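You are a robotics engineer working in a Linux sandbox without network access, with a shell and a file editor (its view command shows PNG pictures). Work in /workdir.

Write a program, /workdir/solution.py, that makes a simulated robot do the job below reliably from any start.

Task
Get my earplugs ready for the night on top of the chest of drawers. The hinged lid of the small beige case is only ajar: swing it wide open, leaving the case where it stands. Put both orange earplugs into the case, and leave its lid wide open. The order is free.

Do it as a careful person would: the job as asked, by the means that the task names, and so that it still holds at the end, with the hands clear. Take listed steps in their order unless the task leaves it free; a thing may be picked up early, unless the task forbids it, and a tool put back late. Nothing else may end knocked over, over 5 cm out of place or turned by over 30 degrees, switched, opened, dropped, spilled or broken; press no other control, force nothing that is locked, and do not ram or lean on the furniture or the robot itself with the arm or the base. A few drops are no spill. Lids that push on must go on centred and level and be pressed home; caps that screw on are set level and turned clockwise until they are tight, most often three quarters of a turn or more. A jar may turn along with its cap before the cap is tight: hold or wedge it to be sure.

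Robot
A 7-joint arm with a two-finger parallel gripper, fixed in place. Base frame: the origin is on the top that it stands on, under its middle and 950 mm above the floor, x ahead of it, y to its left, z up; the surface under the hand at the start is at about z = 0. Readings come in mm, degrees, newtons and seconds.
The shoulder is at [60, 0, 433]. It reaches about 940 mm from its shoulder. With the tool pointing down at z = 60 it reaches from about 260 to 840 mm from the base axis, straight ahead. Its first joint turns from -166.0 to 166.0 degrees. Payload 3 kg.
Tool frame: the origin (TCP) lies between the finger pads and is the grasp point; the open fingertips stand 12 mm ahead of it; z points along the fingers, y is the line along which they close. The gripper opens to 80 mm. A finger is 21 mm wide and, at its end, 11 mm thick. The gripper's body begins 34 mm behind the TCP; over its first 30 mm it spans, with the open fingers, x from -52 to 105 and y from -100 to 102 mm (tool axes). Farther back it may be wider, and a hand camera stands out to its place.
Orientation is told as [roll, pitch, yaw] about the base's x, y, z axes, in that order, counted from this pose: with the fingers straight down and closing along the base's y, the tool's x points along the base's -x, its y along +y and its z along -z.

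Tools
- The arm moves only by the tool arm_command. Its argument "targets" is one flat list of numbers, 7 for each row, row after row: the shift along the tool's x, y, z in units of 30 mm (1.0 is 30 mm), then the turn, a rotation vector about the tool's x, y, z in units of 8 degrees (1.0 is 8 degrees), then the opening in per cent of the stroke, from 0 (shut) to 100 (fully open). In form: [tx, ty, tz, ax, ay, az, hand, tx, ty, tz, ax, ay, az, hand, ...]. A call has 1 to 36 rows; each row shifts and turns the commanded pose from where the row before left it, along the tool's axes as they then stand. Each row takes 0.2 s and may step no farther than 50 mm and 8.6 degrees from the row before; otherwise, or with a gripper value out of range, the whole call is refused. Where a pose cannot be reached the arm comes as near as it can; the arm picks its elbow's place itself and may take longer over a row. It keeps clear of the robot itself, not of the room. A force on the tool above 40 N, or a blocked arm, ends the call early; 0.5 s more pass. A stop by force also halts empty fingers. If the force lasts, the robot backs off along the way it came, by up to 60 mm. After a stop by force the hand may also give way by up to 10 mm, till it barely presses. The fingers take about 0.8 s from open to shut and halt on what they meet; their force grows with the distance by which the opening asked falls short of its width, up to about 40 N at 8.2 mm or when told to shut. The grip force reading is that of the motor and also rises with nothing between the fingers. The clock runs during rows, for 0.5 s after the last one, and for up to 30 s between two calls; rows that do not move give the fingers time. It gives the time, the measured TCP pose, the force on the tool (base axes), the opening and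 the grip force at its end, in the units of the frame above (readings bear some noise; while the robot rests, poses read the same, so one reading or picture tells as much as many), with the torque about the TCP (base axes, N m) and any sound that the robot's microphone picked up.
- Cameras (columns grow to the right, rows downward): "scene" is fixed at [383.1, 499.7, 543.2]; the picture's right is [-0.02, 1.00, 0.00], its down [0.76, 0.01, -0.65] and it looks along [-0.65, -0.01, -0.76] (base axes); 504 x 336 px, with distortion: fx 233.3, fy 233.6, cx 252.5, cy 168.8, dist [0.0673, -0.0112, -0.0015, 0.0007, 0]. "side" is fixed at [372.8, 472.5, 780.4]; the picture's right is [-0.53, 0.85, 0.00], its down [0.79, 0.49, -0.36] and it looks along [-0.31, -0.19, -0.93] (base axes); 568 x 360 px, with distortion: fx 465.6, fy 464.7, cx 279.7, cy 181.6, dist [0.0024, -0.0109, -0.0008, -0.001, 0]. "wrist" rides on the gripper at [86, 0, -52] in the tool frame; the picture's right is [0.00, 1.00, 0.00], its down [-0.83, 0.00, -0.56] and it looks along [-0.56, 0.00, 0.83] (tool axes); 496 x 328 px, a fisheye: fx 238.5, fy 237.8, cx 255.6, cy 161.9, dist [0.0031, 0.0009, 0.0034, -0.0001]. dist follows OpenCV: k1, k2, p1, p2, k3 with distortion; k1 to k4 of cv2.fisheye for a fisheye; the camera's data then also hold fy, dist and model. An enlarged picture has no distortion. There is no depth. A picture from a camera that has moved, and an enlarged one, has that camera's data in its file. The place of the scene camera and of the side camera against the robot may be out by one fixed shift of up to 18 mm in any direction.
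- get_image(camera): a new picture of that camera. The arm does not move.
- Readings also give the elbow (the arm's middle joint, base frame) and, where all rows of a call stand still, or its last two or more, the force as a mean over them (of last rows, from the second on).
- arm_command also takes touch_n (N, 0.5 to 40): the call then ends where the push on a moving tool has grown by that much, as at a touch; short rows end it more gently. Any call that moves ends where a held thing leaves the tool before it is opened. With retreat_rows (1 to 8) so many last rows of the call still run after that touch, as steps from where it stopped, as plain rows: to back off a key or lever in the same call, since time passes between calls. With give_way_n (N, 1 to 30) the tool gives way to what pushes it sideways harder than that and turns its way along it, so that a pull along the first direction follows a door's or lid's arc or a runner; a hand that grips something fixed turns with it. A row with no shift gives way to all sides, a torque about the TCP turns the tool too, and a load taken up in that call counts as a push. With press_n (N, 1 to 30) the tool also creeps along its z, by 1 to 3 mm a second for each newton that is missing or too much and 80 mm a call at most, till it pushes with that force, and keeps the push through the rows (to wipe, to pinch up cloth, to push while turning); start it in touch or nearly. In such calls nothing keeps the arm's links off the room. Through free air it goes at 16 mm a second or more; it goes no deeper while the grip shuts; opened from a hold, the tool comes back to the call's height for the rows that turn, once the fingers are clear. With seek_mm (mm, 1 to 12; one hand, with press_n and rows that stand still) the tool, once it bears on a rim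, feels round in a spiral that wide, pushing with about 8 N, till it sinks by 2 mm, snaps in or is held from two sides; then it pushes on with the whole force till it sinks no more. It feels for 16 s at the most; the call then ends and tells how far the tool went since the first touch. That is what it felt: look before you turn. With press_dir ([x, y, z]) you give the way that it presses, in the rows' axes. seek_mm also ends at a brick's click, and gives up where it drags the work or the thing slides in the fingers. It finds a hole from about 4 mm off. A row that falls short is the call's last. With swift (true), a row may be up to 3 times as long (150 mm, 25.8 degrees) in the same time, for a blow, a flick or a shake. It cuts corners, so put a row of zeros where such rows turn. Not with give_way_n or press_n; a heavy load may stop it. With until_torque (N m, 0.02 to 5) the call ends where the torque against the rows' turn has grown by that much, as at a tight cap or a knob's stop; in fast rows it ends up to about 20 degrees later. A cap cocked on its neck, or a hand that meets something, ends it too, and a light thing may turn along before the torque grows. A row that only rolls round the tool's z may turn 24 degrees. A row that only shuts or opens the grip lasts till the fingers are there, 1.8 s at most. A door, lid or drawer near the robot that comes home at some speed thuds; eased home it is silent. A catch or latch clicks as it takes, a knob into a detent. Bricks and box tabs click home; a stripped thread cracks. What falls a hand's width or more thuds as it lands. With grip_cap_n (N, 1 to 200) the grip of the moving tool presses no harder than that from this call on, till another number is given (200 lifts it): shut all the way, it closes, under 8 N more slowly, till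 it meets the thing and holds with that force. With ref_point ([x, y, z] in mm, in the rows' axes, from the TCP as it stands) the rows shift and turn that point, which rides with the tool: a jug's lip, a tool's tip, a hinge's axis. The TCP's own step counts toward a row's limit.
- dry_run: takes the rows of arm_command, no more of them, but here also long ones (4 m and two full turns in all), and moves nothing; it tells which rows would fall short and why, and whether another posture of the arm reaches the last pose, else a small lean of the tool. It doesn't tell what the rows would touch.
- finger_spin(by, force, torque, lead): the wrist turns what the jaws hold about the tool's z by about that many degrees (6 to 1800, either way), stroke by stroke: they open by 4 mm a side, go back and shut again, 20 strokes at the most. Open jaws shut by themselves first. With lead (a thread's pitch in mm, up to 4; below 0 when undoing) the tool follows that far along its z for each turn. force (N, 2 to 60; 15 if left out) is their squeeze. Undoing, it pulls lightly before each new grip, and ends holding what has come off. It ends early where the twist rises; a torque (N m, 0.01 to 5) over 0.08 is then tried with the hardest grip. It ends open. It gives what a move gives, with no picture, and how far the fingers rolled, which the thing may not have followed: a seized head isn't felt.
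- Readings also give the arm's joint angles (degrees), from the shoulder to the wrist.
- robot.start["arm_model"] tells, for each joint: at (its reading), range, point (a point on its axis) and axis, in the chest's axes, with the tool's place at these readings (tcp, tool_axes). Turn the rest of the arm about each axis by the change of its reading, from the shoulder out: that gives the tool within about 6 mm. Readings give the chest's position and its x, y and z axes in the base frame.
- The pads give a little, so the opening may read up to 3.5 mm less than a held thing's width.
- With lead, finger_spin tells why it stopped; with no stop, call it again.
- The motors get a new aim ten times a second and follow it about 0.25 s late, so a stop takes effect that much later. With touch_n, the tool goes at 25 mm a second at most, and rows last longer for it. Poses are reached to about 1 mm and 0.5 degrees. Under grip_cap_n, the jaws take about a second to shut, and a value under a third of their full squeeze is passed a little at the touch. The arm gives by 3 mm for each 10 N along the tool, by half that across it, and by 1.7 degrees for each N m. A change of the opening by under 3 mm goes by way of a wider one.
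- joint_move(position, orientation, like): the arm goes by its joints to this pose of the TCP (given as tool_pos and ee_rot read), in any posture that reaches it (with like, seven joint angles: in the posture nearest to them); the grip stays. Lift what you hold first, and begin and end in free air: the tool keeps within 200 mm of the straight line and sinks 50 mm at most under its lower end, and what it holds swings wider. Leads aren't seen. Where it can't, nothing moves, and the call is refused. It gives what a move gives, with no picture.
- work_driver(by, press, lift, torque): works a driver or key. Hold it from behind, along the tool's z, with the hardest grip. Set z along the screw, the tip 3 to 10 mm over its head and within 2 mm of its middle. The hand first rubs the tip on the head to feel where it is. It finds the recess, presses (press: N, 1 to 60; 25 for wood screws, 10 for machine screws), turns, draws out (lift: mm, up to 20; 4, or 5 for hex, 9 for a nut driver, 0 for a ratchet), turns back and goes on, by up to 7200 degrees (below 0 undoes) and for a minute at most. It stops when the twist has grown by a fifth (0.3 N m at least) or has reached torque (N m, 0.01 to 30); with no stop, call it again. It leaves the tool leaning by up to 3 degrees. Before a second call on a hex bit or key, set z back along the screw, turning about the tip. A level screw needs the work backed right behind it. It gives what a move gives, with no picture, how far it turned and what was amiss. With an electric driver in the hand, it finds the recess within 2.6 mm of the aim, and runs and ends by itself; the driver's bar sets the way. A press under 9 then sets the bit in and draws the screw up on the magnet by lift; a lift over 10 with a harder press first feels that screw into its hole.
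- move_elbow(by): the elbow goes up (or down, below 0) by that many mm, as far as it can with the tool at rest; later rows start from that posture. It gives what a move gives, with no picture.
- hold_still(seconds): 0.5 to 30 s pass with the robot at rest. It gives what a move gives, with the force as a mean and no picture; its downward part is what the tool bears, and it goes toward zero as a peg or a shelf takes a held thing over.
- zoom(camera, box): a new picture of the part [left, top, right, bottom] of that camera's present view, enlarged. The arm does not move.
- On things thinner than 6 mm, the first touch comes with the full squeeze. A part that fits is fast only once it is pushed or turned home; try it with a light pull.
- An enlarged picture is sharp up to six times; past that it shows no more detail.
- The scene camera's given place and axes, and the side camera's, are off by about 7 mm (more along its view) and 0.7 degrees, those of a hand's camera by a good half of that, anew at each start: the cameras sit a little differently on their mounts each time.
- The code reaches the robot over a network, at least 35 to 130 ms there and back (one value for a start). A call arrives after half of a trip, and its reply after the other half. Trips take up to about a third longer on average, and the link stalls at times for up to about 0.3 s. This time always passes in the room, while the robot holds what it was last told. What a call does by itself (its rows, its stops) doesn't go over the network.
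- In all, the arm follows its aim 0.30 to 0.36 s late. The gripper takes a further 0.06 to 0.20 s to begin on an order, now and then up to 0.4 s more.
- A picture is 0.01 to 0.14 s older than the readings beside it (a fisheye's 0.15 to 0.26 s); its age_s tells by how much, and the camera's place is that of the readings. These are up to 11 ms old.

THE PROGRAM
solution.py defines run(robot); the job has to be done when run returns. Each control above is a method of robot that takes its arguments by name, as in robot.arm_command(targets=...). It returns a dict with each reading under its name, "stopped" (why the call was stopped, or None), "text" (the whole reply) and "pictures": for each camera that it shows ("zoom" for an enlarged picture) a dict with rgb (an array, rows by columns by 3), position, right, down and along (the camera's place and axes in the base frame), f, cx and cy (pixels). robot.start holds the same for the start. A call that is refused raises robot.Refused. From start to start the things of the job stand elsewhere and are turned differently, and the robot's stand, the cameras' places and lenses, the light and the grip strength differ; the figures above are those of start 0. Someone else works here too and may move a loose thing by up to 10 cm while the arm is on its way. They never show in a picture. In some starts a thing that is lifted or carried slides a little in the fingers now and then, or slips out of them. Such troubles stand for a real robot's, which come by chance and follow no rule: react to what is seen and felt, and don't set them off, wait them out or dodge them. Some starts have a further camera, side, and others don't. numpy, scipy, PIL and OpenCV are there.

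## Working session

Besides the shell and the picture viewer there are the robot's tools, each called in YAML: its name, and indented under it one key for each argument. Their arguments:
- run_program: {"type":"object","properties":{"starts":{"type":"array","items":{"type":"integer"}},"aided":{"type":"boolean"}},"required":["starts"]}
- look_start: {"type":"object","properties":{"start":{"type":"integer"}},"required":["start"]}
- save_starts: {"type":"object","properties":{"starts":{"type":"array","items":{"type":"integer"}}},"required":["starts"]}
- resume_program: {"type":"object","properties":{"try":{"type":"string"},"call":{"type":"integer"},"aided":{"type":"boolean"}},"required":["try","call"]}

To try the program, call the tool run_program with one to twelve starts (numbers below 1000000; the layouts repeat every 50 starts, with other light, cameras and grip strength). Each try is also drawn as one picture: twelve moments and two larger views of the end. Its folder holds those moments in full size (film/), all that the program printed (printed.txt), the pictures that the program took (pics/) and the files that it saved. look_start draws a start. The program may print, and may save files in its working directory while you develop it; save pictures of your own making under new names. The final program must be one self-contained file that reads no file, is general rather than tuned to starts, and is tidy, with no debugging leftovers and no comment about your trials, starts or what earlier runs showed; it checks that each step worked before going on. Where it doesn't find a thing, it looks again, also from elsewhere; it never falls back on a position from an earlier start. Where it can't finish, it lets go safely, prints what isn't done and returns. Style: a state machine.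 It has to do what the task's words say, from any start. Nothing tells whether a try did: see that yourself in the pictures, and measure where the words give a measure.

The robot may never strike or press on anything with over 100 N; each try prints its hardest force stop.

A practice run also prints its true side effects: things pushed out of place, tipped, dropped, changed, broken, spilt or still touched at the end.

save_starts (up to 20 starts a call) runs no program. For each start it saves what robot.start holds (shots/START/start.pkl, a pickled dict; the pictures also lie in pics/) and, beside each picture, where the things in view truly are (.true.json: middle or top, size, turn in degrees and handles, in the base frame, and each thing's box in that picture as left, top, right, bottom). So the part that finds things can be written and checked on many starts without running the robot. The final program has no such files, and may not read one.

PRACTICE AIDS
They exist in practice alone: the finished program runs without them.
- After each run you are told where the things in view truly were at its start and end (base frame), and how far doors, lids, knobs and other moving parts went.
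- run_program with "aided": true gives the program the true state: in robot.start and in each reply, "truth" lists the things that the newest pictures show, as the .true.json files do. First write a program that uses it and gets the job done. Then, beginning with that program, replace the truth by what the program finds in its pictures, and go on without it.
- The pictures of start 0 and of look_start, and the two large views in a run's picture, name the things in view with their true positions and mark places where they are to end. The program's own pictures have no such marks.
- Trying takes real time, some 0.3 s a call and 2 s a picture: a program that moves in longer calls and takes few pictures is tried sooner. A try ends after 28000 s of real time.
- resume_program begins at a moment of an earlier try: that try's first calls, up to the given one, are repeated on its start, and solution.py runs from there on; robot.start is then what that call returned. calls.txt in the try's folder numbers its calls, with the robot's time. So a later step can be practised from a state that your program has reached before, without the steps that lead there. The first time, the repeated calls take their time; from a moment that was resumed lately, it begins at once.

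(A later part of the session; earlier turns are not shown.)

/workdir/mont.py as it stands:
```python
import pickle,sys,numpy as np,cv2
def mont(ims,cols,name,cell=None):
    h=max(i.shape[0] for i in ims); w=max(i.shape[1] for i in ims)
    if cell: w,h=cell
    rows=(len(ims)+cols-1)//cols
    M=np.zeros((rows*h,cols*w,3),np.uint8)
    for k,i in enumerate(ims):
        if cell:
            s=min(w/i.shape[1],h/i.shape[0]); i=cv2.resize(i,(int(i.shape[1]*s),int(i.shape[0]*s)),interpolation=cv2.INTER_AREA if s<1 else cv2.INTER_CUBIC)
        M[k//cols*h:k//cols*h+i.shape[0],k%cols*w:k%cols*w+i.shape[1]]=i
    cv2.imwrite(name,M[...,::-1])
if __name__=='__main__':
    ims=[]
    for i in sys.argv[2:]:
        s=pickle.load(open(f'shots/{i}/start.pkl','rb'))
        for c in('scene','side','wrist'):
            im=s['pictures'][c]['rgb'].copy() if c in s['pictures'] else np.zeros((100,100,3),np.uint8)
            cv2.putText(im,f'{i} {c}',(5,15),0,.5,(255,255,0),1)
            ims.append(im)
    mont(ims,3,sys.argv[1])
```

View /workdir/v/a.png

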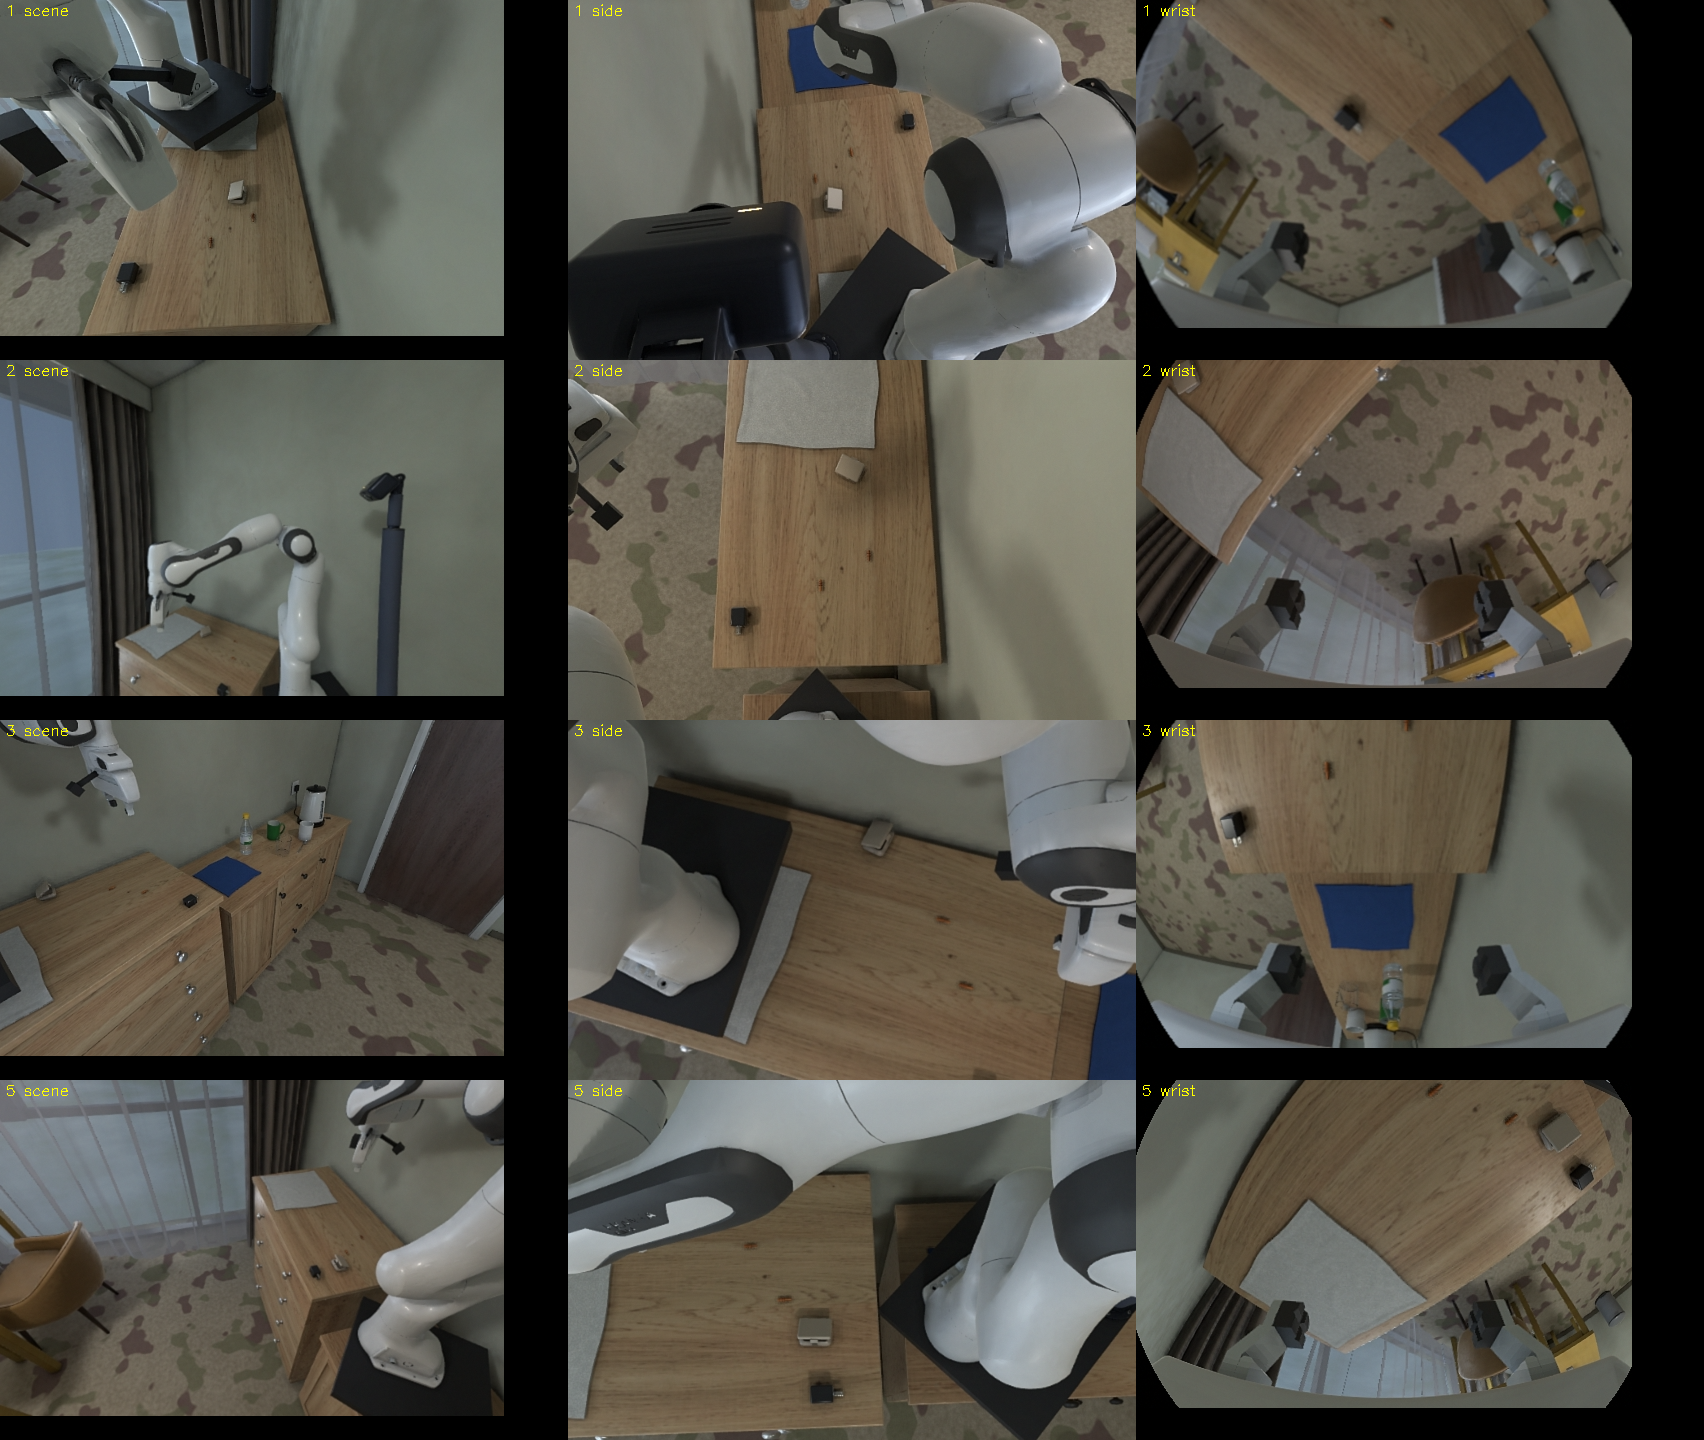

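View /workdir/v/b.png

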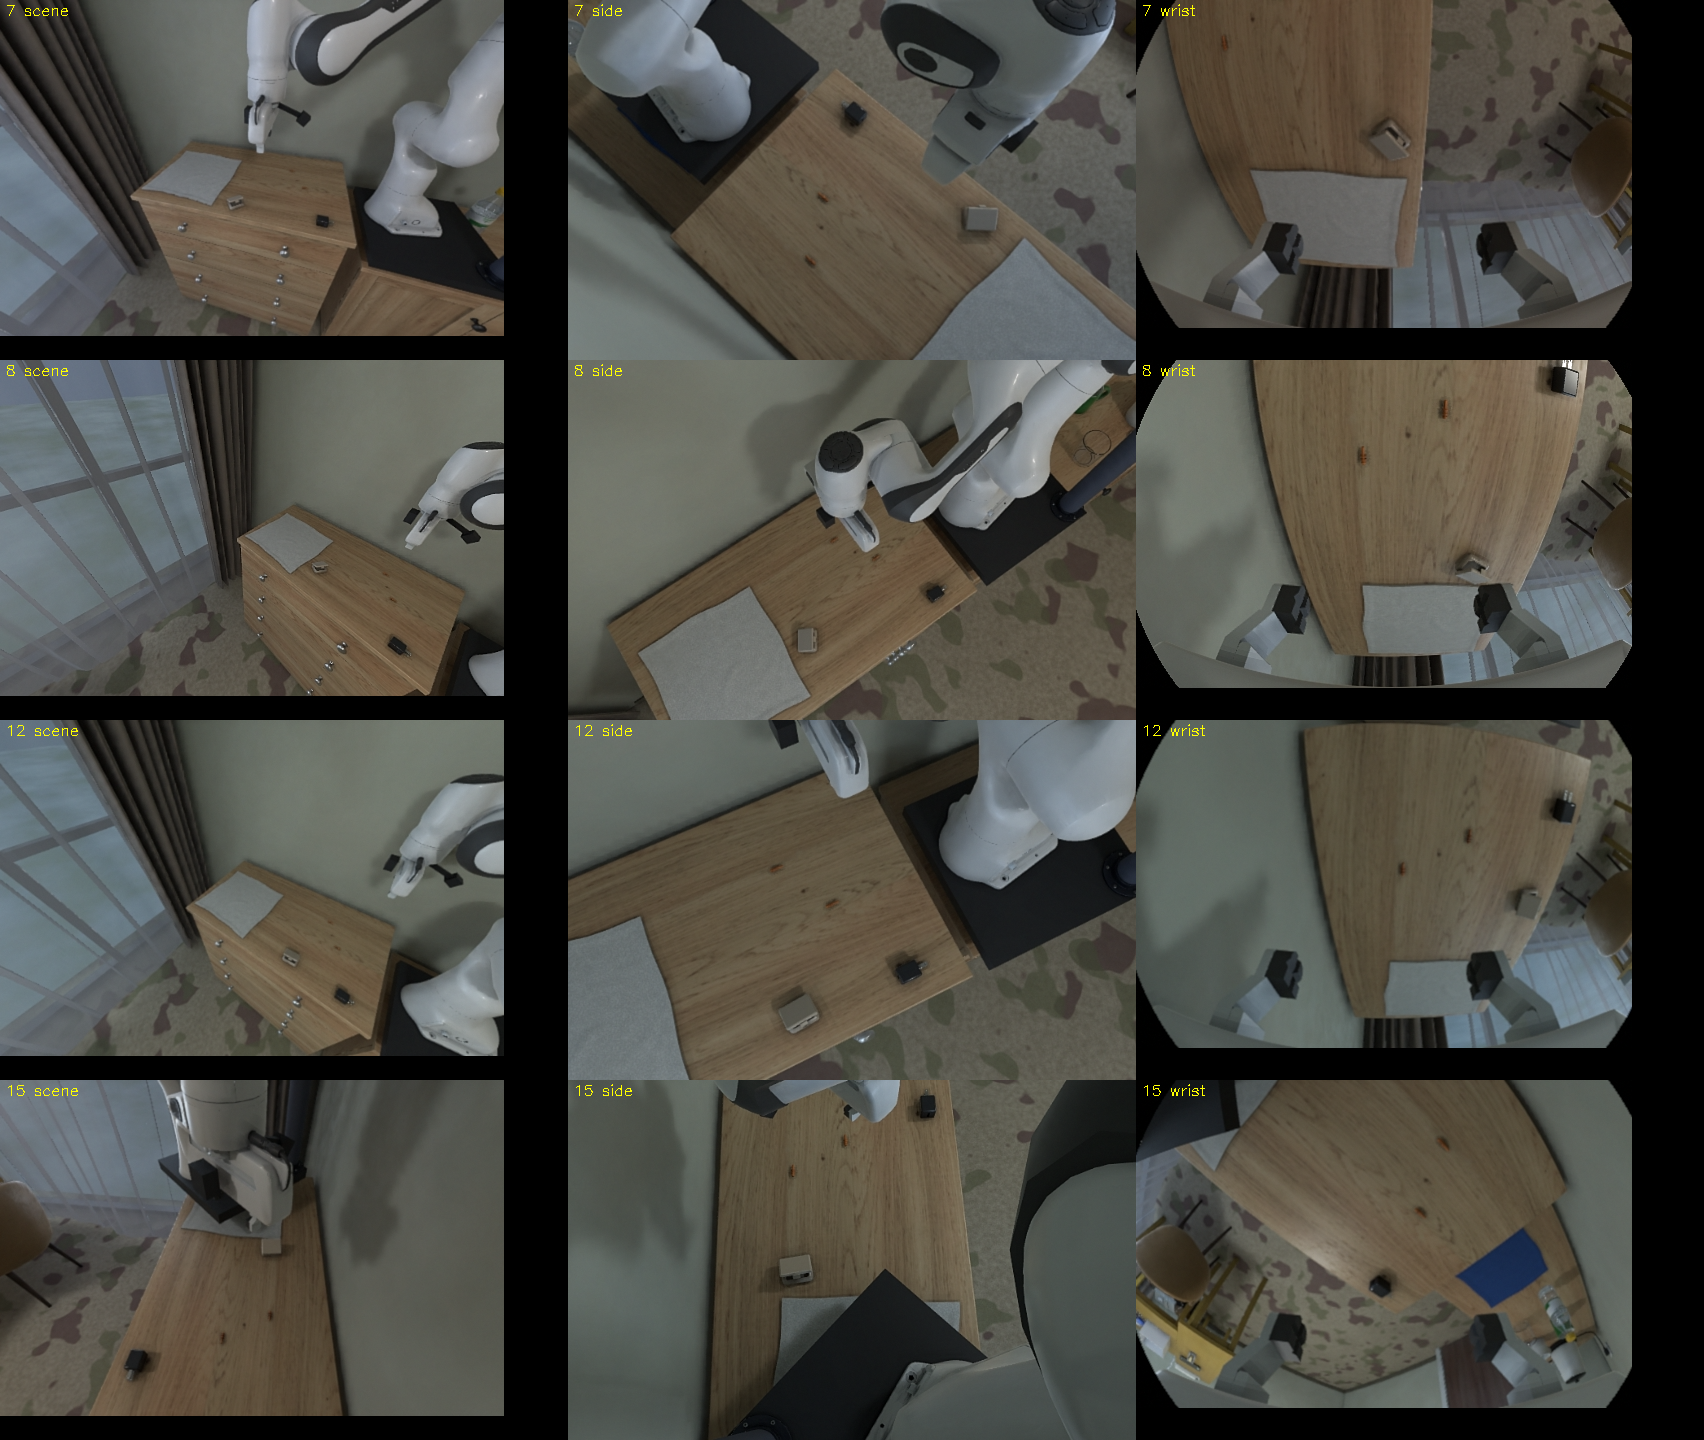

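```bash
cd /workdir; cat > tab.py <<'E'
import pickle,json,glob,numpy as np,sys
def truth(i):
    T={}
    for f in sorted(glob.glob(f'shots/{i}/pics/*.true.json')):
        for x in json.load(open(f))['things']:
            T[(x['name'],tuple(x['centre']))]=x
    return list(T.values())
if __name__=='__main__':
  names=set()
  for i in range(50):
    s=pickle.load(open(f'shots/{i}/start.pkl','rb'))
    t=truth(i)
    names|={x['name'] for x in t}
    c=[x for x in t if x['name']=='beige earplug case'][0]
    l=[x for x in t if x['name']=='earplug case lid'][0]
    p=[(x['centre'][:2],x['yaw']) for x in t if x['name']=='orange earplug']
    cl=[x['centre'][:2] for x in t if x['name']=='face cloth']
    print(i,[int(v) for v in s['tool_pos']],len(s['pictures']),'case',[int(v) for v in c['centre']],c['yaw'],c['size']==[52,40,15],l['now'],[([int(v) for v in a],int(b)) for a,b in p],cl)
  print(names)
E
python3 tab.py
```

```text
0 [30, 334, 291] 3 case [187, 393, 8] 19.0 True 29.6 [([198, 481], 135), ([311, 453], 135)] [[2.0, 113.0]]
1 [354, 426, 332] 3 case [141, 372, 8] -143.0 True 29.6 [([163, 445], 135), ([276, 417], 135)] []
2 [535, -108, 472] 3 case [384, -477, 158] 17.0 True 29.6 [([226, -368], -135), ([255, -255], -135)] []
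3 [538, 131, 257] 3 case [286, 265, 8] 78.0 True 29.6 [([430, 150], 90), ([490, 50], 90)] []
4 [28, 334, 288] 3 case [252, 507, 8] 172.0 True 29.6 [([198, 481], 135), ([311, 453], 135)] [[2.0, 113.0]]
5 [328, -426, 422] 3 case [260, -175, 158] 132.0 True 29.6 [([226, -368], -135), ([255, -255], -135)] [[594.0, -564.0]]
6 [694, 0, 199] 3 case [266, 392, 8] -81.0 True 29.6 [([198, 481], 135), ([311, 453], 135)] []
7 [499, 155, 432] 3 case [597, 156, 158] -141.0 True 29.6 [([420, -100], -90), ([360, 0], -90)] [[819.0, 21.0]]
8 [412, -64, 386] 3 case [615, 75, 158] -123.0 True 29.6 [([420, -100], -90), ([360, 0], -90)] []
9 [-6, 335, 337] 3 case [202, 385, 8] 93.0 True 29.6 [([163, 445], 135), ([276, 417], 135)] [[-34.0, 78.0]]
10 [565, 89, 339] 3 case [381, 131, 158] 126.0 True 29.6 [([420, -100], -90), ([360, 0], -90)] [[819.0, 21.0]]
11 [488, 273, 322] 3 case [371, 470, 8] 27.0 True 29.6 [([198, 481], 135), ([311, 453], 135)] []
12 [312, -124, 425] 3 case [484, 145, 158] -176.0 True 29.6 [([420, -100], -90), ([360, 0], -90)] []
13 [306, -136, 472] 3 case [563, 176, 158] -67.0 True 29.6 [([420, -100], -90), ([360, 0], -90)] []
14 [349, 332, 429] 3 case [504, 133, 158] -41.0 True 29.6 [([420, -100], -90), ([360, 0], -90)] []
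15 [224, 404, 292] 3 case [64, 338, 8] -37.0 True 29.6 [([198, 481], 135), ([311, 453], 135)] []
16 [547, 76, 270] 3 case [296, 327, 8] -84.0 True 29.6 [([198, 481], 135), ([311, 453], 135)] []
17 [20, 378, 338] 3 case [367, 415, 8] 133.0 True 29.6 [([198, 481], 135), ([311, 453], 135)] [[2.0, 113.0]]
18 [311, 394, 316] 3 case [383, 379, 8] -153.0 True 29.6 [([198, 481], 135), ([311, 453], 135)] []
19 [356, 351, 229] 3 case [97, 513, 8] -114.0 True 29.6 [([163, 445], 135), ([276, 417], 135)] []
20 [500, 251, 315] 3 case [206, 370, 8] -93.0 True 29.6 [([163, 445], 135), ([276, 417], 135)] []
21 [301, -395, 426] 3 case [371, -479, 158] 149.0 True 29.6 [([226, -368], -135), ([255, -255], -135)] [[594.0, -564.0]]
22 [273, -381, 421] 3 case [303, -311, 158] -41.0 True 29.6 [([226, -368], -135), ([255, -255], -135)] []
23 [438, -100, 199] 3 case [477, -64, 8] -91.0 True 29.6 [([481, -198], 45), ([453, -311], 45)] [[113.0, -2.0]]
24 [77, 403, 276] 3 case [246, 368, 8] 146.0 True 29.6 [([198, 481], 135), ([311, 453], 135)] [[2.0, 113.0]]
25 [452, -187, 429] 3 case [514, -358, 158] -40.0 True 29.6 [([226, -368], -135), ([255, -255], -135)] []
26 [509, 232, 294] 3 case [125, 349, 8] 23.0 True 29.6 [([198, 481], 135), ([311, 453], 135)] []
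27 [382, -136, 394] 3 case [423, -457, 158] 152.0 True 29.6 [([226, -368], -135), ([255, -255], -135)] []
28 [450, -201, 420] 3 case [311, -400, 158] 40.0 True 29.6 [([226, -368], -135), ([255, -255], -135)] []
29 [271, 403, 298] 3 case [426, 325, 8] -162.0 True 29.6 [([198, 481], 135), ([311, 453], 135)] []
30 [483, 41, 428] 3 case [467, 59, 158] 10.0 True 29.6 [([420, -100], -90), ([360, 0], -90)] [[819.0, 21.0]]
31 [489, -121, 384] 3 case [405, -476, 158] 107.0 True 29.6 [([226, -368], -135), ([255, -255], -135)] []
32 [451, 314, 254] 3 case [344, 216, 8] -134.0 True 29.6 [([163, 445], 135), ([276, 417], 135)] []
33 [550, -30, 477] 3 case [618, 176, 158] -66.0 True 29.6 [([420, -100], -90), ([360, 0], -90)] [[819.0, 21.0]]
34 [434, -27, 468] 3 case [601, 89, 158] -33.0 True 29.6 [([420, -100], -90), ([360, 0], -90)] []
35 [402, 313, 256] 3 case [112, 371, 8] -113.0 True 29.6 [([163, 445], 135), ([276, 417], 135)] []
36 [516, -105, 383] 3 case [577, 107, 158] 155.0 True 29.6 [([420, -100], -90), ([360, 0], -90)] [[819.0, 21.0]]
37 [246, 396, 267] 3 case [246, 345, 8] 30.0 True 29.6 [([198, 481], 135), ([311, 453], 135)] []
38 [510, 229, 232] 3 case [163, 377, 8] 180.0 True 29.6 [([198, 481], 135), ([311, 453], 135)] []
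39 [312, -319, 390] 3 case [540, -330, 158] -26.0 True 29.6 [([226, -368], -135), ([255, -255], -135)] [[594.0, -564.0]]
40 [47, 407, 315] 3 case [316, 221, 8] 107.0 True 29.6 [([198, 481], 135), ([311, 453], 135)] [[2.0, 113.0]]
41 [268, 201, 327] 3 case [439, -25, 8] -114.0 True 29.6 [([380, 200], 90), ([440, 100], 90)] []
42 [296, 384, 272] 3 case [50, 351, 8] 113.0 True 29.6 [([233, 445], 135), ([346, 417], 135)] []
43 [383, 296, 486] 3 case [569, 100, 158] -116.0 True 29.6 [([420, -100], -90), ([360, 0], -90)] []
44 [476, 224, 332] 3 case [263, 516, 8] -58.0 True 29.6 [([198, 481], 135), ([311, 453], 135)] []
45 [234, 424, 310] 3 case [295, 473, 8] 47.0 True 29.6 [([163, 445], 135), ([276, 417], 135)] []
46 [182, 510, 291] 3 case [249, 440, 8] -33.0 True 29.6 [([198, 481], 135), ([311, 453], 135)] []
47 [680, -132, 339] 3 case [580, -133, 158] -155.0 True 29.6 [([420, -100], -90), ([360, 0], -90)] [[819.0, 21.0]]
48 [667, 183, 200] 3 case [95, 514, 8] -176.0 True 29.6 [([163, 445], 135), ([276, 417], 135)] []
49 [266, 406, 312] 3 case [389, 420, 8] 12.0 True 29.6 [([198, 481], 135), ([311, 453], 135)] []
{'top chest drawer', 'earplug case lid', 'beige earplug case', 'black usb charger', 'orange earplug', 'face cloth'}
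```

```bash
cd /workdir; cat > lib0.py <<'E'
import numpy as np, cv2, pickle
from scipy.spatial.transform import Rotation as Rot
R0=np.diag([-1.,1.,-1.])
def pose_of(r):
    return np.array(r['tool_pos'],float), Rot.from_euler('xyz',r['ee_rot'],degrees=True).as_matrix()@R0
def down(yaw):
    return Rot.from_euler('z',yaw,degrees=True).as_matrix()@R0
def eul(R):
    return Rot.from_matrix(R@R0).as_euler('xyz',degrees=True)
class Arm:
    def __init__(s,robot):
        s.robot=robot; s.last=robot.start; s.p,s.R=pose_of(robot.start); s.hand=100
    def rows(s,way,step=40,turn=8):
        p,R=s.p,s.R; out=[]
        for q,Q,h in way:
            rv=Rot.from_matrix(R.T@Q).as_rotvec()
            n=max(1,int(np.ceil(max(np.linalg.norm(q-p)/step,np.degrees(np.linalg.norm(rv))/turn))))
            for k in range(n):
                Rk=R@Rot.from_rotvec(rv*k/n).as_matrix()
                out.append([*(Rk.T@(q-p)/n/30),*(np.degrees(rv)/n/8),h])
            p,R=q,Q
        return out
    def go(s,way,step=40,turn=8,**kw):
        way=[(np.array(q,float),Q,h) for q,Q,h in way]
        rows=s.rows(way,step,turn)
        for i in range(0,len(rows),36):
            r=s.robot.arm_command(targets=[float(v) for x in rows[i:i+36] for v in x],**kw)
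            s.last=r
            if r['stopped']: break
        s.p,s.R=pose_of(r)
        print('go',np.round(way[-1][0],1),np.round(s.p,1),r['ee_rot'],r['stopped'],r['force'],r['opening'])
        return r
def project(pic,P):
    d=np.atleast_2d(P)-pic['position']
    c=np.stack([d@pic['right'],d@pic['down'],d@pic['along']],-1)
    fy=pic.get('fy',pic['f'])
    if pic.get('model')=='fisheye':
        r=np.hypot(c[...,0],c[...,1])+1e-9; th=np.arctan2(r,c[...,2]); k=pic['dist']
        td=th*(1+k[0]*th**2+k[1]*th**4+k[2]*th**6+k[3]*th**8)
        x,y=c[...,0]/r*td,c[...,1]/r*td
    else:
        x,y=c[...,0]/c[...,2],c[...,1]/c[...,2]
        if pic.get('dist') is not None:
            k1,k2,p1,p2,k3=pic['dist']; r2=x*x+y*y; g=1+k1*r2+k2*r2*r2+k3*r2**3
            x,y=x*g+2*p1*x*y+p2*(r2+2*x*x),y*g+p1*(r2+2*y*y)+2*p2*x*y
    return np.stack([pic['cx']+pic['f']*x,pic['cy']+fy*y],-1)
E
cat > body.py <<'E'
def run(robot):
    a=Arm(robot)
    T=robot.start['truth']; print(T)
    c=[t for t in T if t['name']=='beige earplug case'][0]
    C=np.array(c['centre']); 
    out=[]
    def shot(P,half):
        r=robot.get_image(camera='wrist'); pic=r['pictures']['wrist']; out.append(pic)
        u,v=project(pic,P)[0]
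        r=robot.zoom(camera='wrist',box=[int(u-half*1.5),int(v-half),int(u+half*1.5),int(v+half)])
        print(r['text'],{k:v for k,v in r['pictures']['zoom'].items() if k!='rgb'},r['pictures']['zoom']['rgb'].shape)
        out.append(r['pictures']['zoom'])
    for yaw in (19,64,109):
        r=a.go([(C+[0,0,75],down(yaw),100)])
        print(r['text'],list(r['pictures']))
        shot(C+[0,0,8],50)
    P=[np.array(t['centre']) for t in T if t['name']=='orange earplug'][1]
    a.go([(P+[0,0,75],down(45),100)])
    shot(P,28)
    a.go([(P+[0,0,75],down(45),0)])
    robot.hold_still(seconds=1)
    shot(P+[0,0,75],60)
    pickle.dump(out,open('out.pkl','wb'))
E
cat lib0.py body.py > solution.py
```

```text
(no output)
```

run_program:
  starts: [0]
  aided: true

```text
start 0: the program ran to its end; ended at 13 s after 16 calls; force stops 0; side effects: none; picture: runs/004_start0/film.png
truly, at the start (base frame, mm): earplug case lid middle [185.0, 397.0, 28.0], turned to 29.6 degrees (shut 0.0, open 115.0); orange earplug middle [198.0, 481.0, 4.0], turned 135.0 degrees; beige earplug case middle [187.0, 393.0, 8.0], turned 19.0 degrees; orange earplug middle [311.0, 453.0, 4.0], turned 135.0 degrees; face cloth middle [2.0, 113.0, 3.0]
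truly, at the end (base frame, mm): earplug case lid middle [185.0, 397.0, 28.0], turned to 29.6 degrees (shut 0.0, open 115.0); orange earplug middle [198.0, 481.0, 4.0], turned 135.0 degrees; beige earplug case middle [187.0, 393.0, 8.0], turned 19.0 degrees; orange earplug middle [311.0, 453.0, 4.0], turned 135.0 degrees; black usb charger middle [474.0, 389.0, 13.0], turned -135.0 degrees
truly, parts that move: earplug case lid turns from 0 (shut) to 115 (open) degrees: 29.6 at the start, 29.6 to 29.6 on the way, 29.6 at the end
46, -0.004 ]), 'down': array([0.7794, 0.2732, 0.5638]), 'along': array([ 0.5337,  0.1819, -0.8259]), 'f': 746.4, 'cx': 235.9, 'cy': 220.1, 'age_s': 0.223} (496, 496, 3)
go [187. 393.  83.] [187.8 395.3  83.2] [0.1, -0.2, 64.0] None [0.3, -0.4, -0.1] 79.8
time_s: 4.4
tool_pos: [187.8, 395.3, 83.2]
ee_rot: [0.1, -0.2, 64.0]
force: [0.3, -0.4, -0.1]
moment: [-0.02, 0.0, -0.03]
opening: 79.8
finger_force: 0.0
joint angles: [44.3, 32.1, 16.9, 143.1, -57.0, 10.5, 51.3]
elbow: [212.9, 180.6, 655.9]
joints allow a turn about the tool's z of: [160.0, -270.0]
chest position: [0.2, -0.1, 432.8]
chest axes: [[1.0, 0.0, 0.0], [0.0, 1.0, 0.0], [0.0, 0.0, 1.0]] []
3.14 times; it has an f, cx and cy of its own {'position': array([150.3, 317.4, 134.3]), 'right': array([-8.983e-01,  4.394e-01,  3.000e-04]), 'down': array([0.3628, 0.7413, 0.5648]), 'along': array([ 0.2479,  0.5074, -0.8253]), 'f': 748.9, 'cx': 246.4, 'cy': 233.8, 'age_s': 0.236} (496, 496, 3)
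go [187. 393.  83.] [186.4 393.2  83.1] [-0.1, -0.1, 108.8] None [-0.2, -0.3, -0.3] 79.8
time_s: 6.7
tool_pos: [186.4, 393.2, 83.1]
ee_rot: [-0.1, -0.1, 108.8]
force: [-0.2, -0.3, -0.3]
moment: [-0.02, 0.0, -0.02]
opening: 79.8
finger_force: 0.1
joint angles: [35.0, 34.2, 24.9, 142.1, -66.4, 14.9, 12.8]
elbow: [236.1, 166.1, 650.2]
joints allow a turn about the tool's z of: [210.0, -220.0]
chest position: [0.2, -0.1, 432.8]
chest axes: [[1.0, 0.0, 0.0], [0.0, 1.0, 0.0], [0.0, 0.0, 1.0]] []
3.14 times; it has an f, cx and cy of its own {'position': array([215.3, 311.3, 134.9]), 'right': array([-0.9468, -0.3219, -0.0019]), 'down': array([-0.2669,  0.7817,  0.5636]), 'along': array([-0.18  ,  0.5342, -0.826 ]), 'f': 747.7, 'cx': 246.4, 'cy': 223.7, 'age_s': 0.239} (496, 496, 3)
go [311. 453.  79.] [311. 453.  79.] [0.0, 0.5, 45.0] None [-0.5, 0.5, -0.1] 79.8
5.82 times; it has an f, cx and cy of its own {'position': array([251.1, 392. , 131. ]), 'right': array([-7.091e-01,  7.052e-01, -4.000e-04]), 'down': array([0.586 , 0.5896, 0.5558]), 'along': array([ 0.3921,  0.3939, -0.8313]), 'f': 1387.7, 'cx': 245.6, 'cy': 247.1, 'age_s': 0.23} (496, 496, 3)
go [311. 453.  79.] [310.7 452.8  78.9] [0.1, -0.2, 45.1] None [1.2, 0.2, 0.4] 0.1
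2.18 times; it has an f, cx and cy of its own {'position': array([250.4, 391.2, 129.8]), 'right': array([-7.088e-01,  7.054e-01,  4.000e-04]), 'down': array([0.5816, 0.584 , 0.5663]), 'along': array([ 0.3992,  0.4016, -0.8242]), 'f': 519.5, 'cx': 243.4, 'cy': -25.7, 'age_s': 0.215} (496, 496, 3)
```

```bash
cd /workdir; ls runs/004_start0 runs/004_start0/*/; cat runs/004_start0/calls.txt; python3 -c "
import pickle
from mont import mont
o=pickle.load(open('runs/004_start0/out.pkl','rb'))
mont([p['rgb'] for p in o[1::2]]+[o[-2]['rgb']],3,'v/a.png')
"
```

```text
runs/004_start0:
calls.txt
film
film.png
out.pkl
pics
printed.txt
solution.py

runs/004_start0/film/:
00_0s.png
01_0s.png
02_7s.png
03_7s.png
04_7s.png
05_7s.png
06_13s.png
07_13s.png
08_13s.png
09_13s.png
10_13s.png
11_13s.png

runs/004_start0/pics/:
000_scene.json
000_scene.png
000_side.json
000_side.png
000_wrist.json
000_wrist.png
002_wrist.json
002_wrist.png
003_zoom.json
003_zoom.png
005_wrist.json
005_wrist.png
006_zoom.json
006_zoom.png
009_wrist.json
009_wrist.png
010_zoom.json
010_zoom.png
012_wrist.json
012_wrist.png
013_zoom.json
013_zoom.png
017_wrist.json
017_wrist.png
018_zoom.json
018_zoom.png
1 2.2 s arm_command
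2 2.3 s get_image
3 2.4 s zoom
4 4.4 s arm_command
5 4.5 s get_image
6 4.7 s zoom
7 6.7 s arm_command
8 6.8 s get_image
9 7.0 s zoom
10 9.4 s arm_command
11 9.5 s get_image
12 9.6 s zoom
13 11.3 s arm_command
14 12.9 s hold_still
15 13.1 s get_image
16 13.2 s zoom
```

View /workdir/v/a.png

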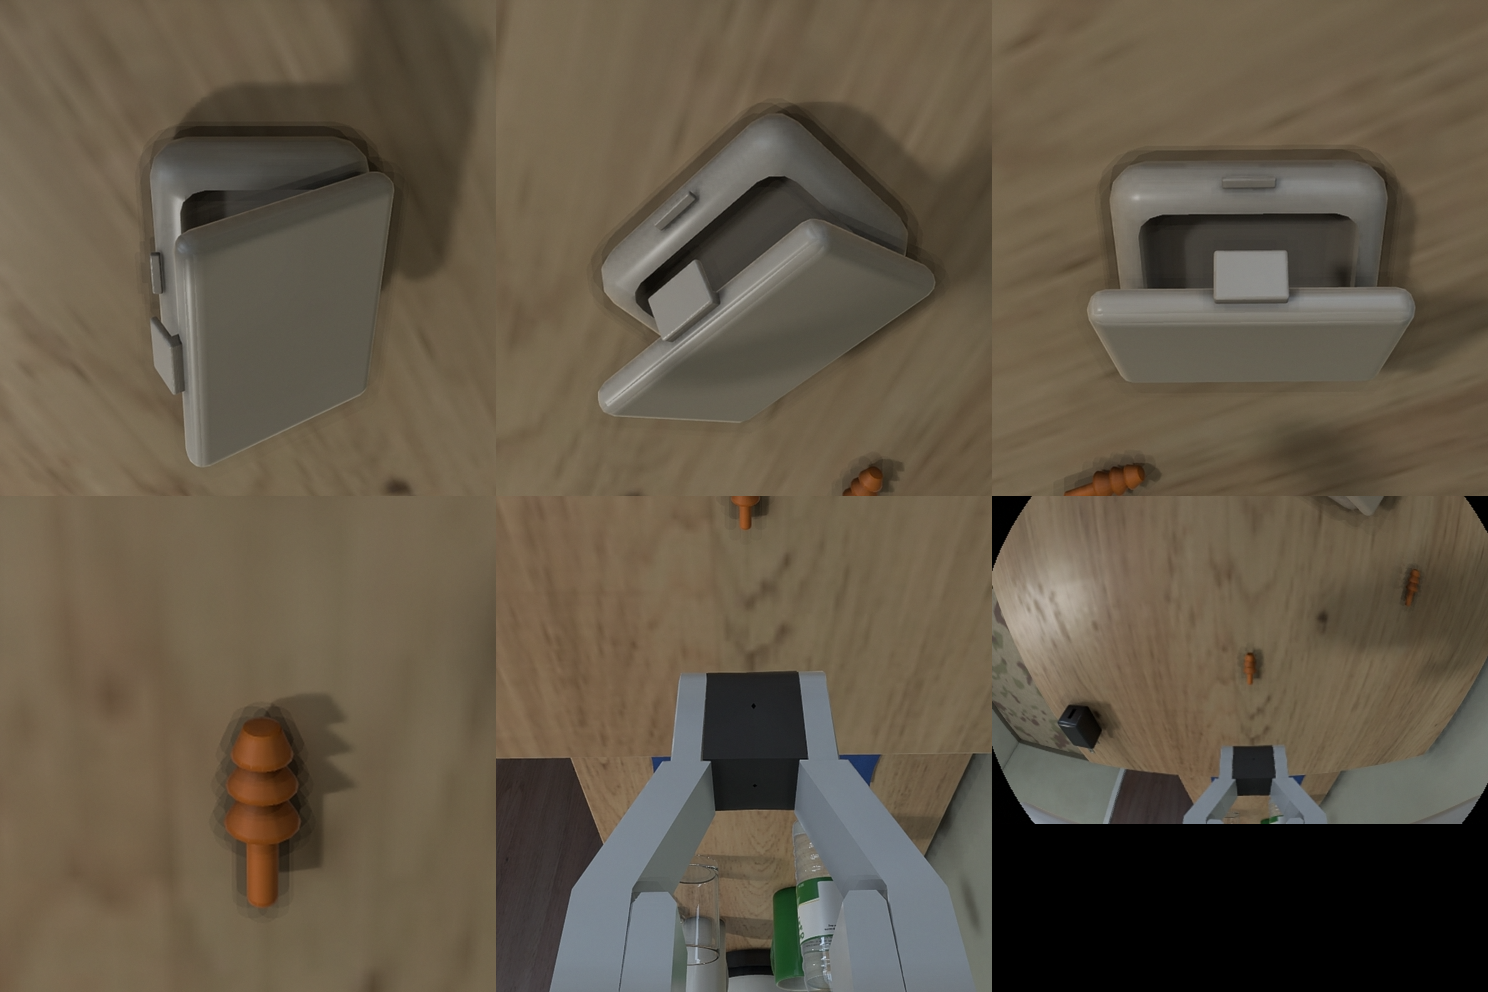

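View /workdir/runs/004_start0/film.png

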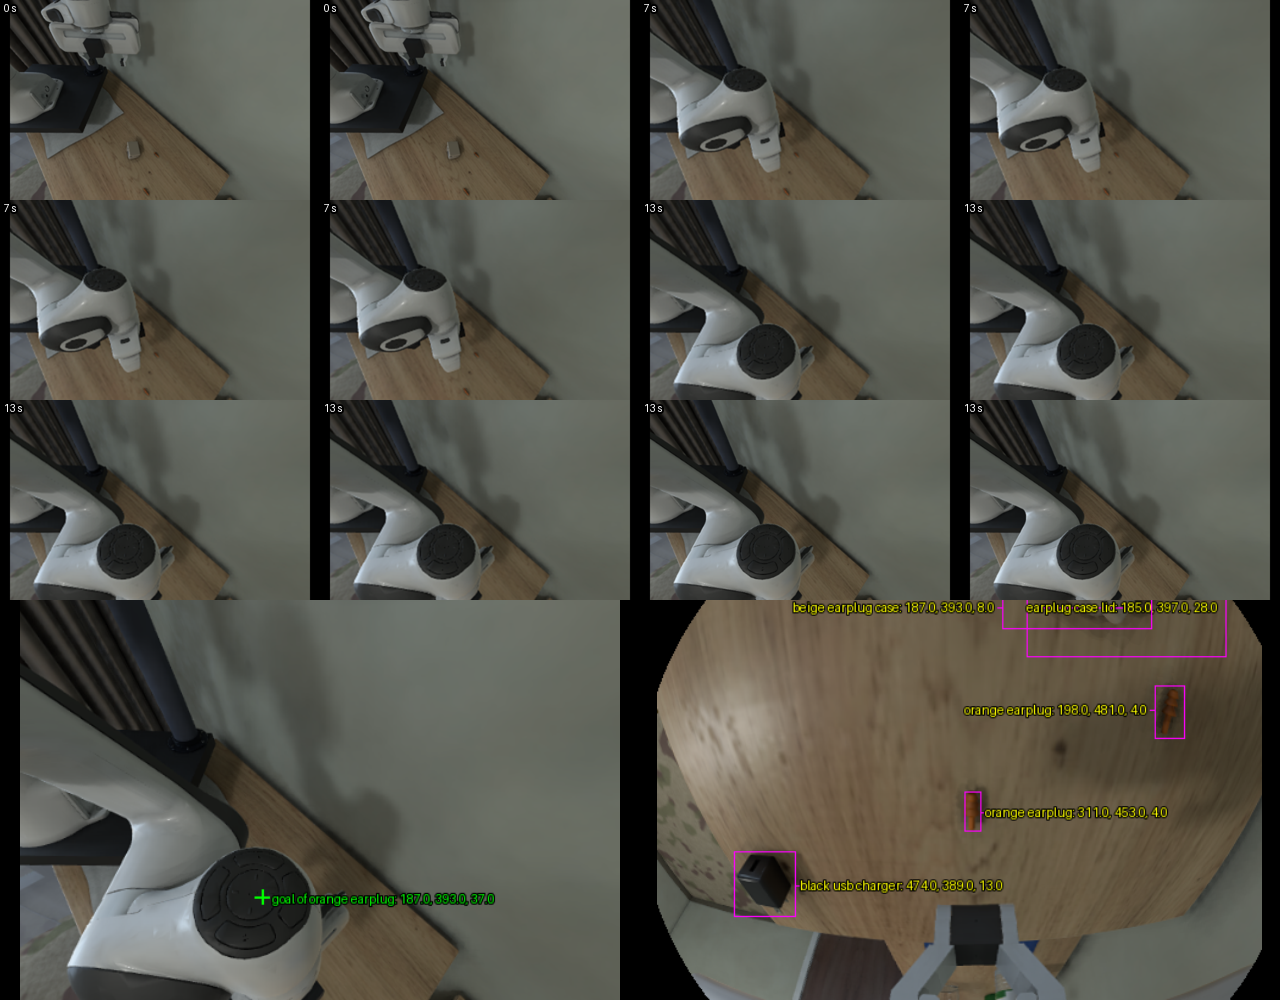

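```bash
cd /workdir; cat > body.py <<'E'
def run(robot):
    a=Arm(robot)
    T=robot.start['truth']
    c=[t for t in T if t['name']=='beige earplug case'][0]
    l=[t for t in T if t['name']=='earplug case lid'][0]
    C=np.array(c['centre']); C[2]=c['foot_top_z'][0]; yaw=c['yaw']
    F=Rot.from_euler('z',yaw,degrees=True).as_matrix()
    W=lambda x,y,z:C+F@[x,y,z]
    def st(cam='wrist'):
        r=robot.get_image(camera=cam)
        print('   ',[(t['name'][:9],t['centre'],t.get('now',t.get('yaw')),t.get('tilt')) for t in r['truth'] if 'case' in t['name']])
    R=down(yaw+90)
    r=a.go([(W(0,-34,80),R,25)])
    for k in range(3):
        r=robot.hold_still(seconds=0.5); print(r['tool_pos'],r['ee_rot'])
    a.p,a.R=pose_of(r)
    a.go([(W(0,-30,30),R,25)],step=15)
    st()
    for th,tipz in ((30,18),(40,25),(50,31),(60,37),(75,42),(90,44),(105,44),(115,44)):
        t=np.radians(th)
        ye=21-41*np.cos(t)
        if th>90: ye=21+(tipz-15)*np.tan(t-np.pi/2)
        a.go([(W(0,ye-10.5,tipz+12),R,25)],step=3)
        print(th);st()
    a.go([(W(0,0,60),R,25),(W(0,0,90),R,25)],step=10)
    st()
    robot.zoom(camera='wrist',box=[180,80,330,230])
    robot.hold_still(seconds=10)
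    st()
E
cat lib0.py body.py > solution.py
```

```text
(no output)
```

run_program:
  starts: [0]
  aided: true

```text
start 0: the program ran to its end; ended at 34 s after 27 calls; force stops 0; side effects: none; picture: runs/005_start0/film.png
truly, at the start (base frame, mm): earplug case lid middle [185.0, 397.0, 28.0], turned to 29.6 degrees (shut 0.0, open 115.0); orange earplug middle [198.0, 481.0, 4.0], turned 135.0 degrees; beige earplug case middle [187.0, 393.0, 8.0], turned 19.0 degrees; orange earplug middle [311.0, 453.0, 4.0], turned 135.0 degrees; face cloth middle [2.0, 113.0, 3.0]
truly, at the end (base frame, mm): earplug case lid middle [170.0, 440.0, 29.0], turned to 33.7 degrees (shut 0.0, open 115.0); orange earplug middle [198.0, 481.0, 4.0], turned 135.0 degrees; beige earplug case middle [172.0, 435.0, 8.0], turned 19.0 degrees; orange earplug middle [311.0, 453.0, 4.0], turned 135.0 degrees; face cloth middle [2.0, 113.0, 3.0]
truly, parts that move: earplug case lid turns from 0 (shut) to 115 (open) degrees: 29.6 at the start, 29.6 to 40.6 on the way, 33.7 at the end
go [198.1 360.9  80. ] [198.3 360.8  79. ] [0.1, 0.0, 109.2] None [-0.1, 0.4, -0.1] 20.2
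[198.5, 360.8, 79.2] [0.1, 0.0, 109.1]
[198.5, 360.8, 79.1] [0.1, 0.0, 109.1]
[198.5, 360.8, 79.1] [0.1, 0.0, 109.1]
go [196.8 364.6  30. ] [197.  364.4  30.3] [0.1, 0.0, 109.1] None [-0.5, 0.0, -0.5] 20.2
    [('earplug c', [185.0, 397.0, 28.0], 29.6, None), ('beige ear', [187.0, 393.0, 8.0], 19.0, 0)]
go [195.1 369.4  30. ] [194.9 369.4  30.3] [0.1, 0.0, 109.1] None [-0.6, 0.4, -0.1] 20.2
30
    [('earplug c', [185.0, 399.0, 28.0], 29.8, None), ('beige ear', [186.0, 395.0, 8.0], 19.0, 0)]
go [193.8 373.2  37. ] [193.7 374.   37.2] [-0.3, 0.0, 108.7] None [0.5, 1.2, -0.1] 20.2
40
    [('earplug c', [184.0, 402.0, 29.0], 31.8, None), ('beige ear', [185.0, 398.0, 8.0], 19.0, 0)]
go [192.2 378.   43. ] [192.5 377.7  43. ] [0.1, 0.0, 109.1] None [0.3, 0.0, 0.1] 20.2
50
    [('earplug c', [182.0, 406.0, 30.0], 34.5, None), ('beige ear', [184.0, 401.0, 8.0], 19.0, 0)]
go [190.3 383.5  49. ] [190.  383.2  49.2] [0.1, -0.1, 109.1] None [-0.4, -0.3, -0.1] 20.2
60
    [('earplug c', [180.0, 410.0, 31.0], 38.6, None), ('beige ear', [182.0, 404.0, 8.0], 19.0, 0)]
go [187.  392.9  54. ] [187.  392.5  53.7] [0.1, 0.0, 109.1] None [-0.5, 0.4, -0.7] 20.2
75
    [('earplug c', [177.0, 419.0, 31.0], 40.6, None), ('beige ear', [180.0, 413.0, 8.0], 19.0, 0)]
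go [183.6 402.9  56. ] [183.2 403.2  56.2] [-0.2, 0.1, 108.7] None [0.4, -0.7, 0.4] 20.2
90
    [('earplug c', [175.0, 428.0, 31.0], 39.3, None), ('beige ear', [177.0, 422.0, 8.0], 18.0, 0)]
go [181.1 410.3  56. ] [180.8 410.   56.4] [-0.2, 0.1, 109.2] None [-0.5, -1.1, 0.1] 20.2
105
    [('earplug c', [172.0, 434.0, 30.0], 36.6, None), ('beige ear', [174.0, 429.0, 8.0], 19.0, 0)]
go [179.2 415.7  56. ] [179.8 415.7  54.9] [0.3, 0.0, 108.7] None [0.3, -0.2, 0.1] 20.2
115
    [('earplug c', [170.0, 440.0, 29.0], 33.7, None), ('beige ear', [172.0, 435.0, 8.0], 19.0, 0)]
go [187. 393.  90.] [187.2 393.1  91.1] [-0.3, 0.1, 109.2] None [-1.1, -0.3, 0.3] 20.2
    [('earplug c', [170.0, 440.0, 29.0], 33.7, None), ('beige ear', [172.0, 435.0, 8.0], 19.0, 0)]
    [('earplug c', [170.0, 440.0, 29.0], 33.7, None), ('beige ear', [172.0, 435.0, 8.0], 19.0, 0)]
```

```bash
cd /workdir; cat > body.py <<'E'
def run(robot):
    a=Arm(robot)
    T=robot.start['truth']
    c=[t for t in T if t['name']=='beige earplug case'][0]
    l=[t for t in T if t['name']=='earplug case lid'][0]
    C=np.array(c['centre']); C[2]=c['foot_top_z'][0]; yaw=c['yaw']
    F=Rot.from_euler('z',yaw,degrees=True).as_matrix()
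    W=lambda x,y,z:C+F@[x,y,z]
    def st(cam='wrist'):
        r=robot.get_image(camera=cam)
        print('   ',[(t['name'][:9],t['centre'],t.get('now',t.get('yaw')),t.get('tilt')) for t in r['truth'] if 'case' in t['name']])
    tilt=np.radians(45)
    z=F@[0,np.sin(tilt),-np.cos(tilt)]; x=F@[0,np.cos(tilt),np.sin(tilt)]
    R=np.column_stack([x,np.cross(z,x),z])
    E=lambda y,z:W(0,y,z)-R@[10.5,0,12]
    a.go([(a.p,down(yaw-90),22)])
    a.go([(E(-40,90),R,22)]);robot.hold_still(seconds=.5)
    a.go([(E(-30,30),R,22)],step=15)
    st()
    a.go([(E(-11,29),R,22)],step=4)
    st()
    for th in (30,40,50,60,70,80,90,100,110,116):
        t=np.radians(th)
        a.go([(E(21-36*np.cos(t),15+36*np.sin(t)),R,22)],step=2)
        print(th);st()
    a.go([(E(10,60),R,22),(E(-10,80),R,22)],step=10)
    st()
    robot.zoom(camera='wrist',box=[180,80,330,230])
    robot.hold_still(seconds=10)
    st()
E
cat lib0.py body.py > solution.py
```

```text
(no output)
```

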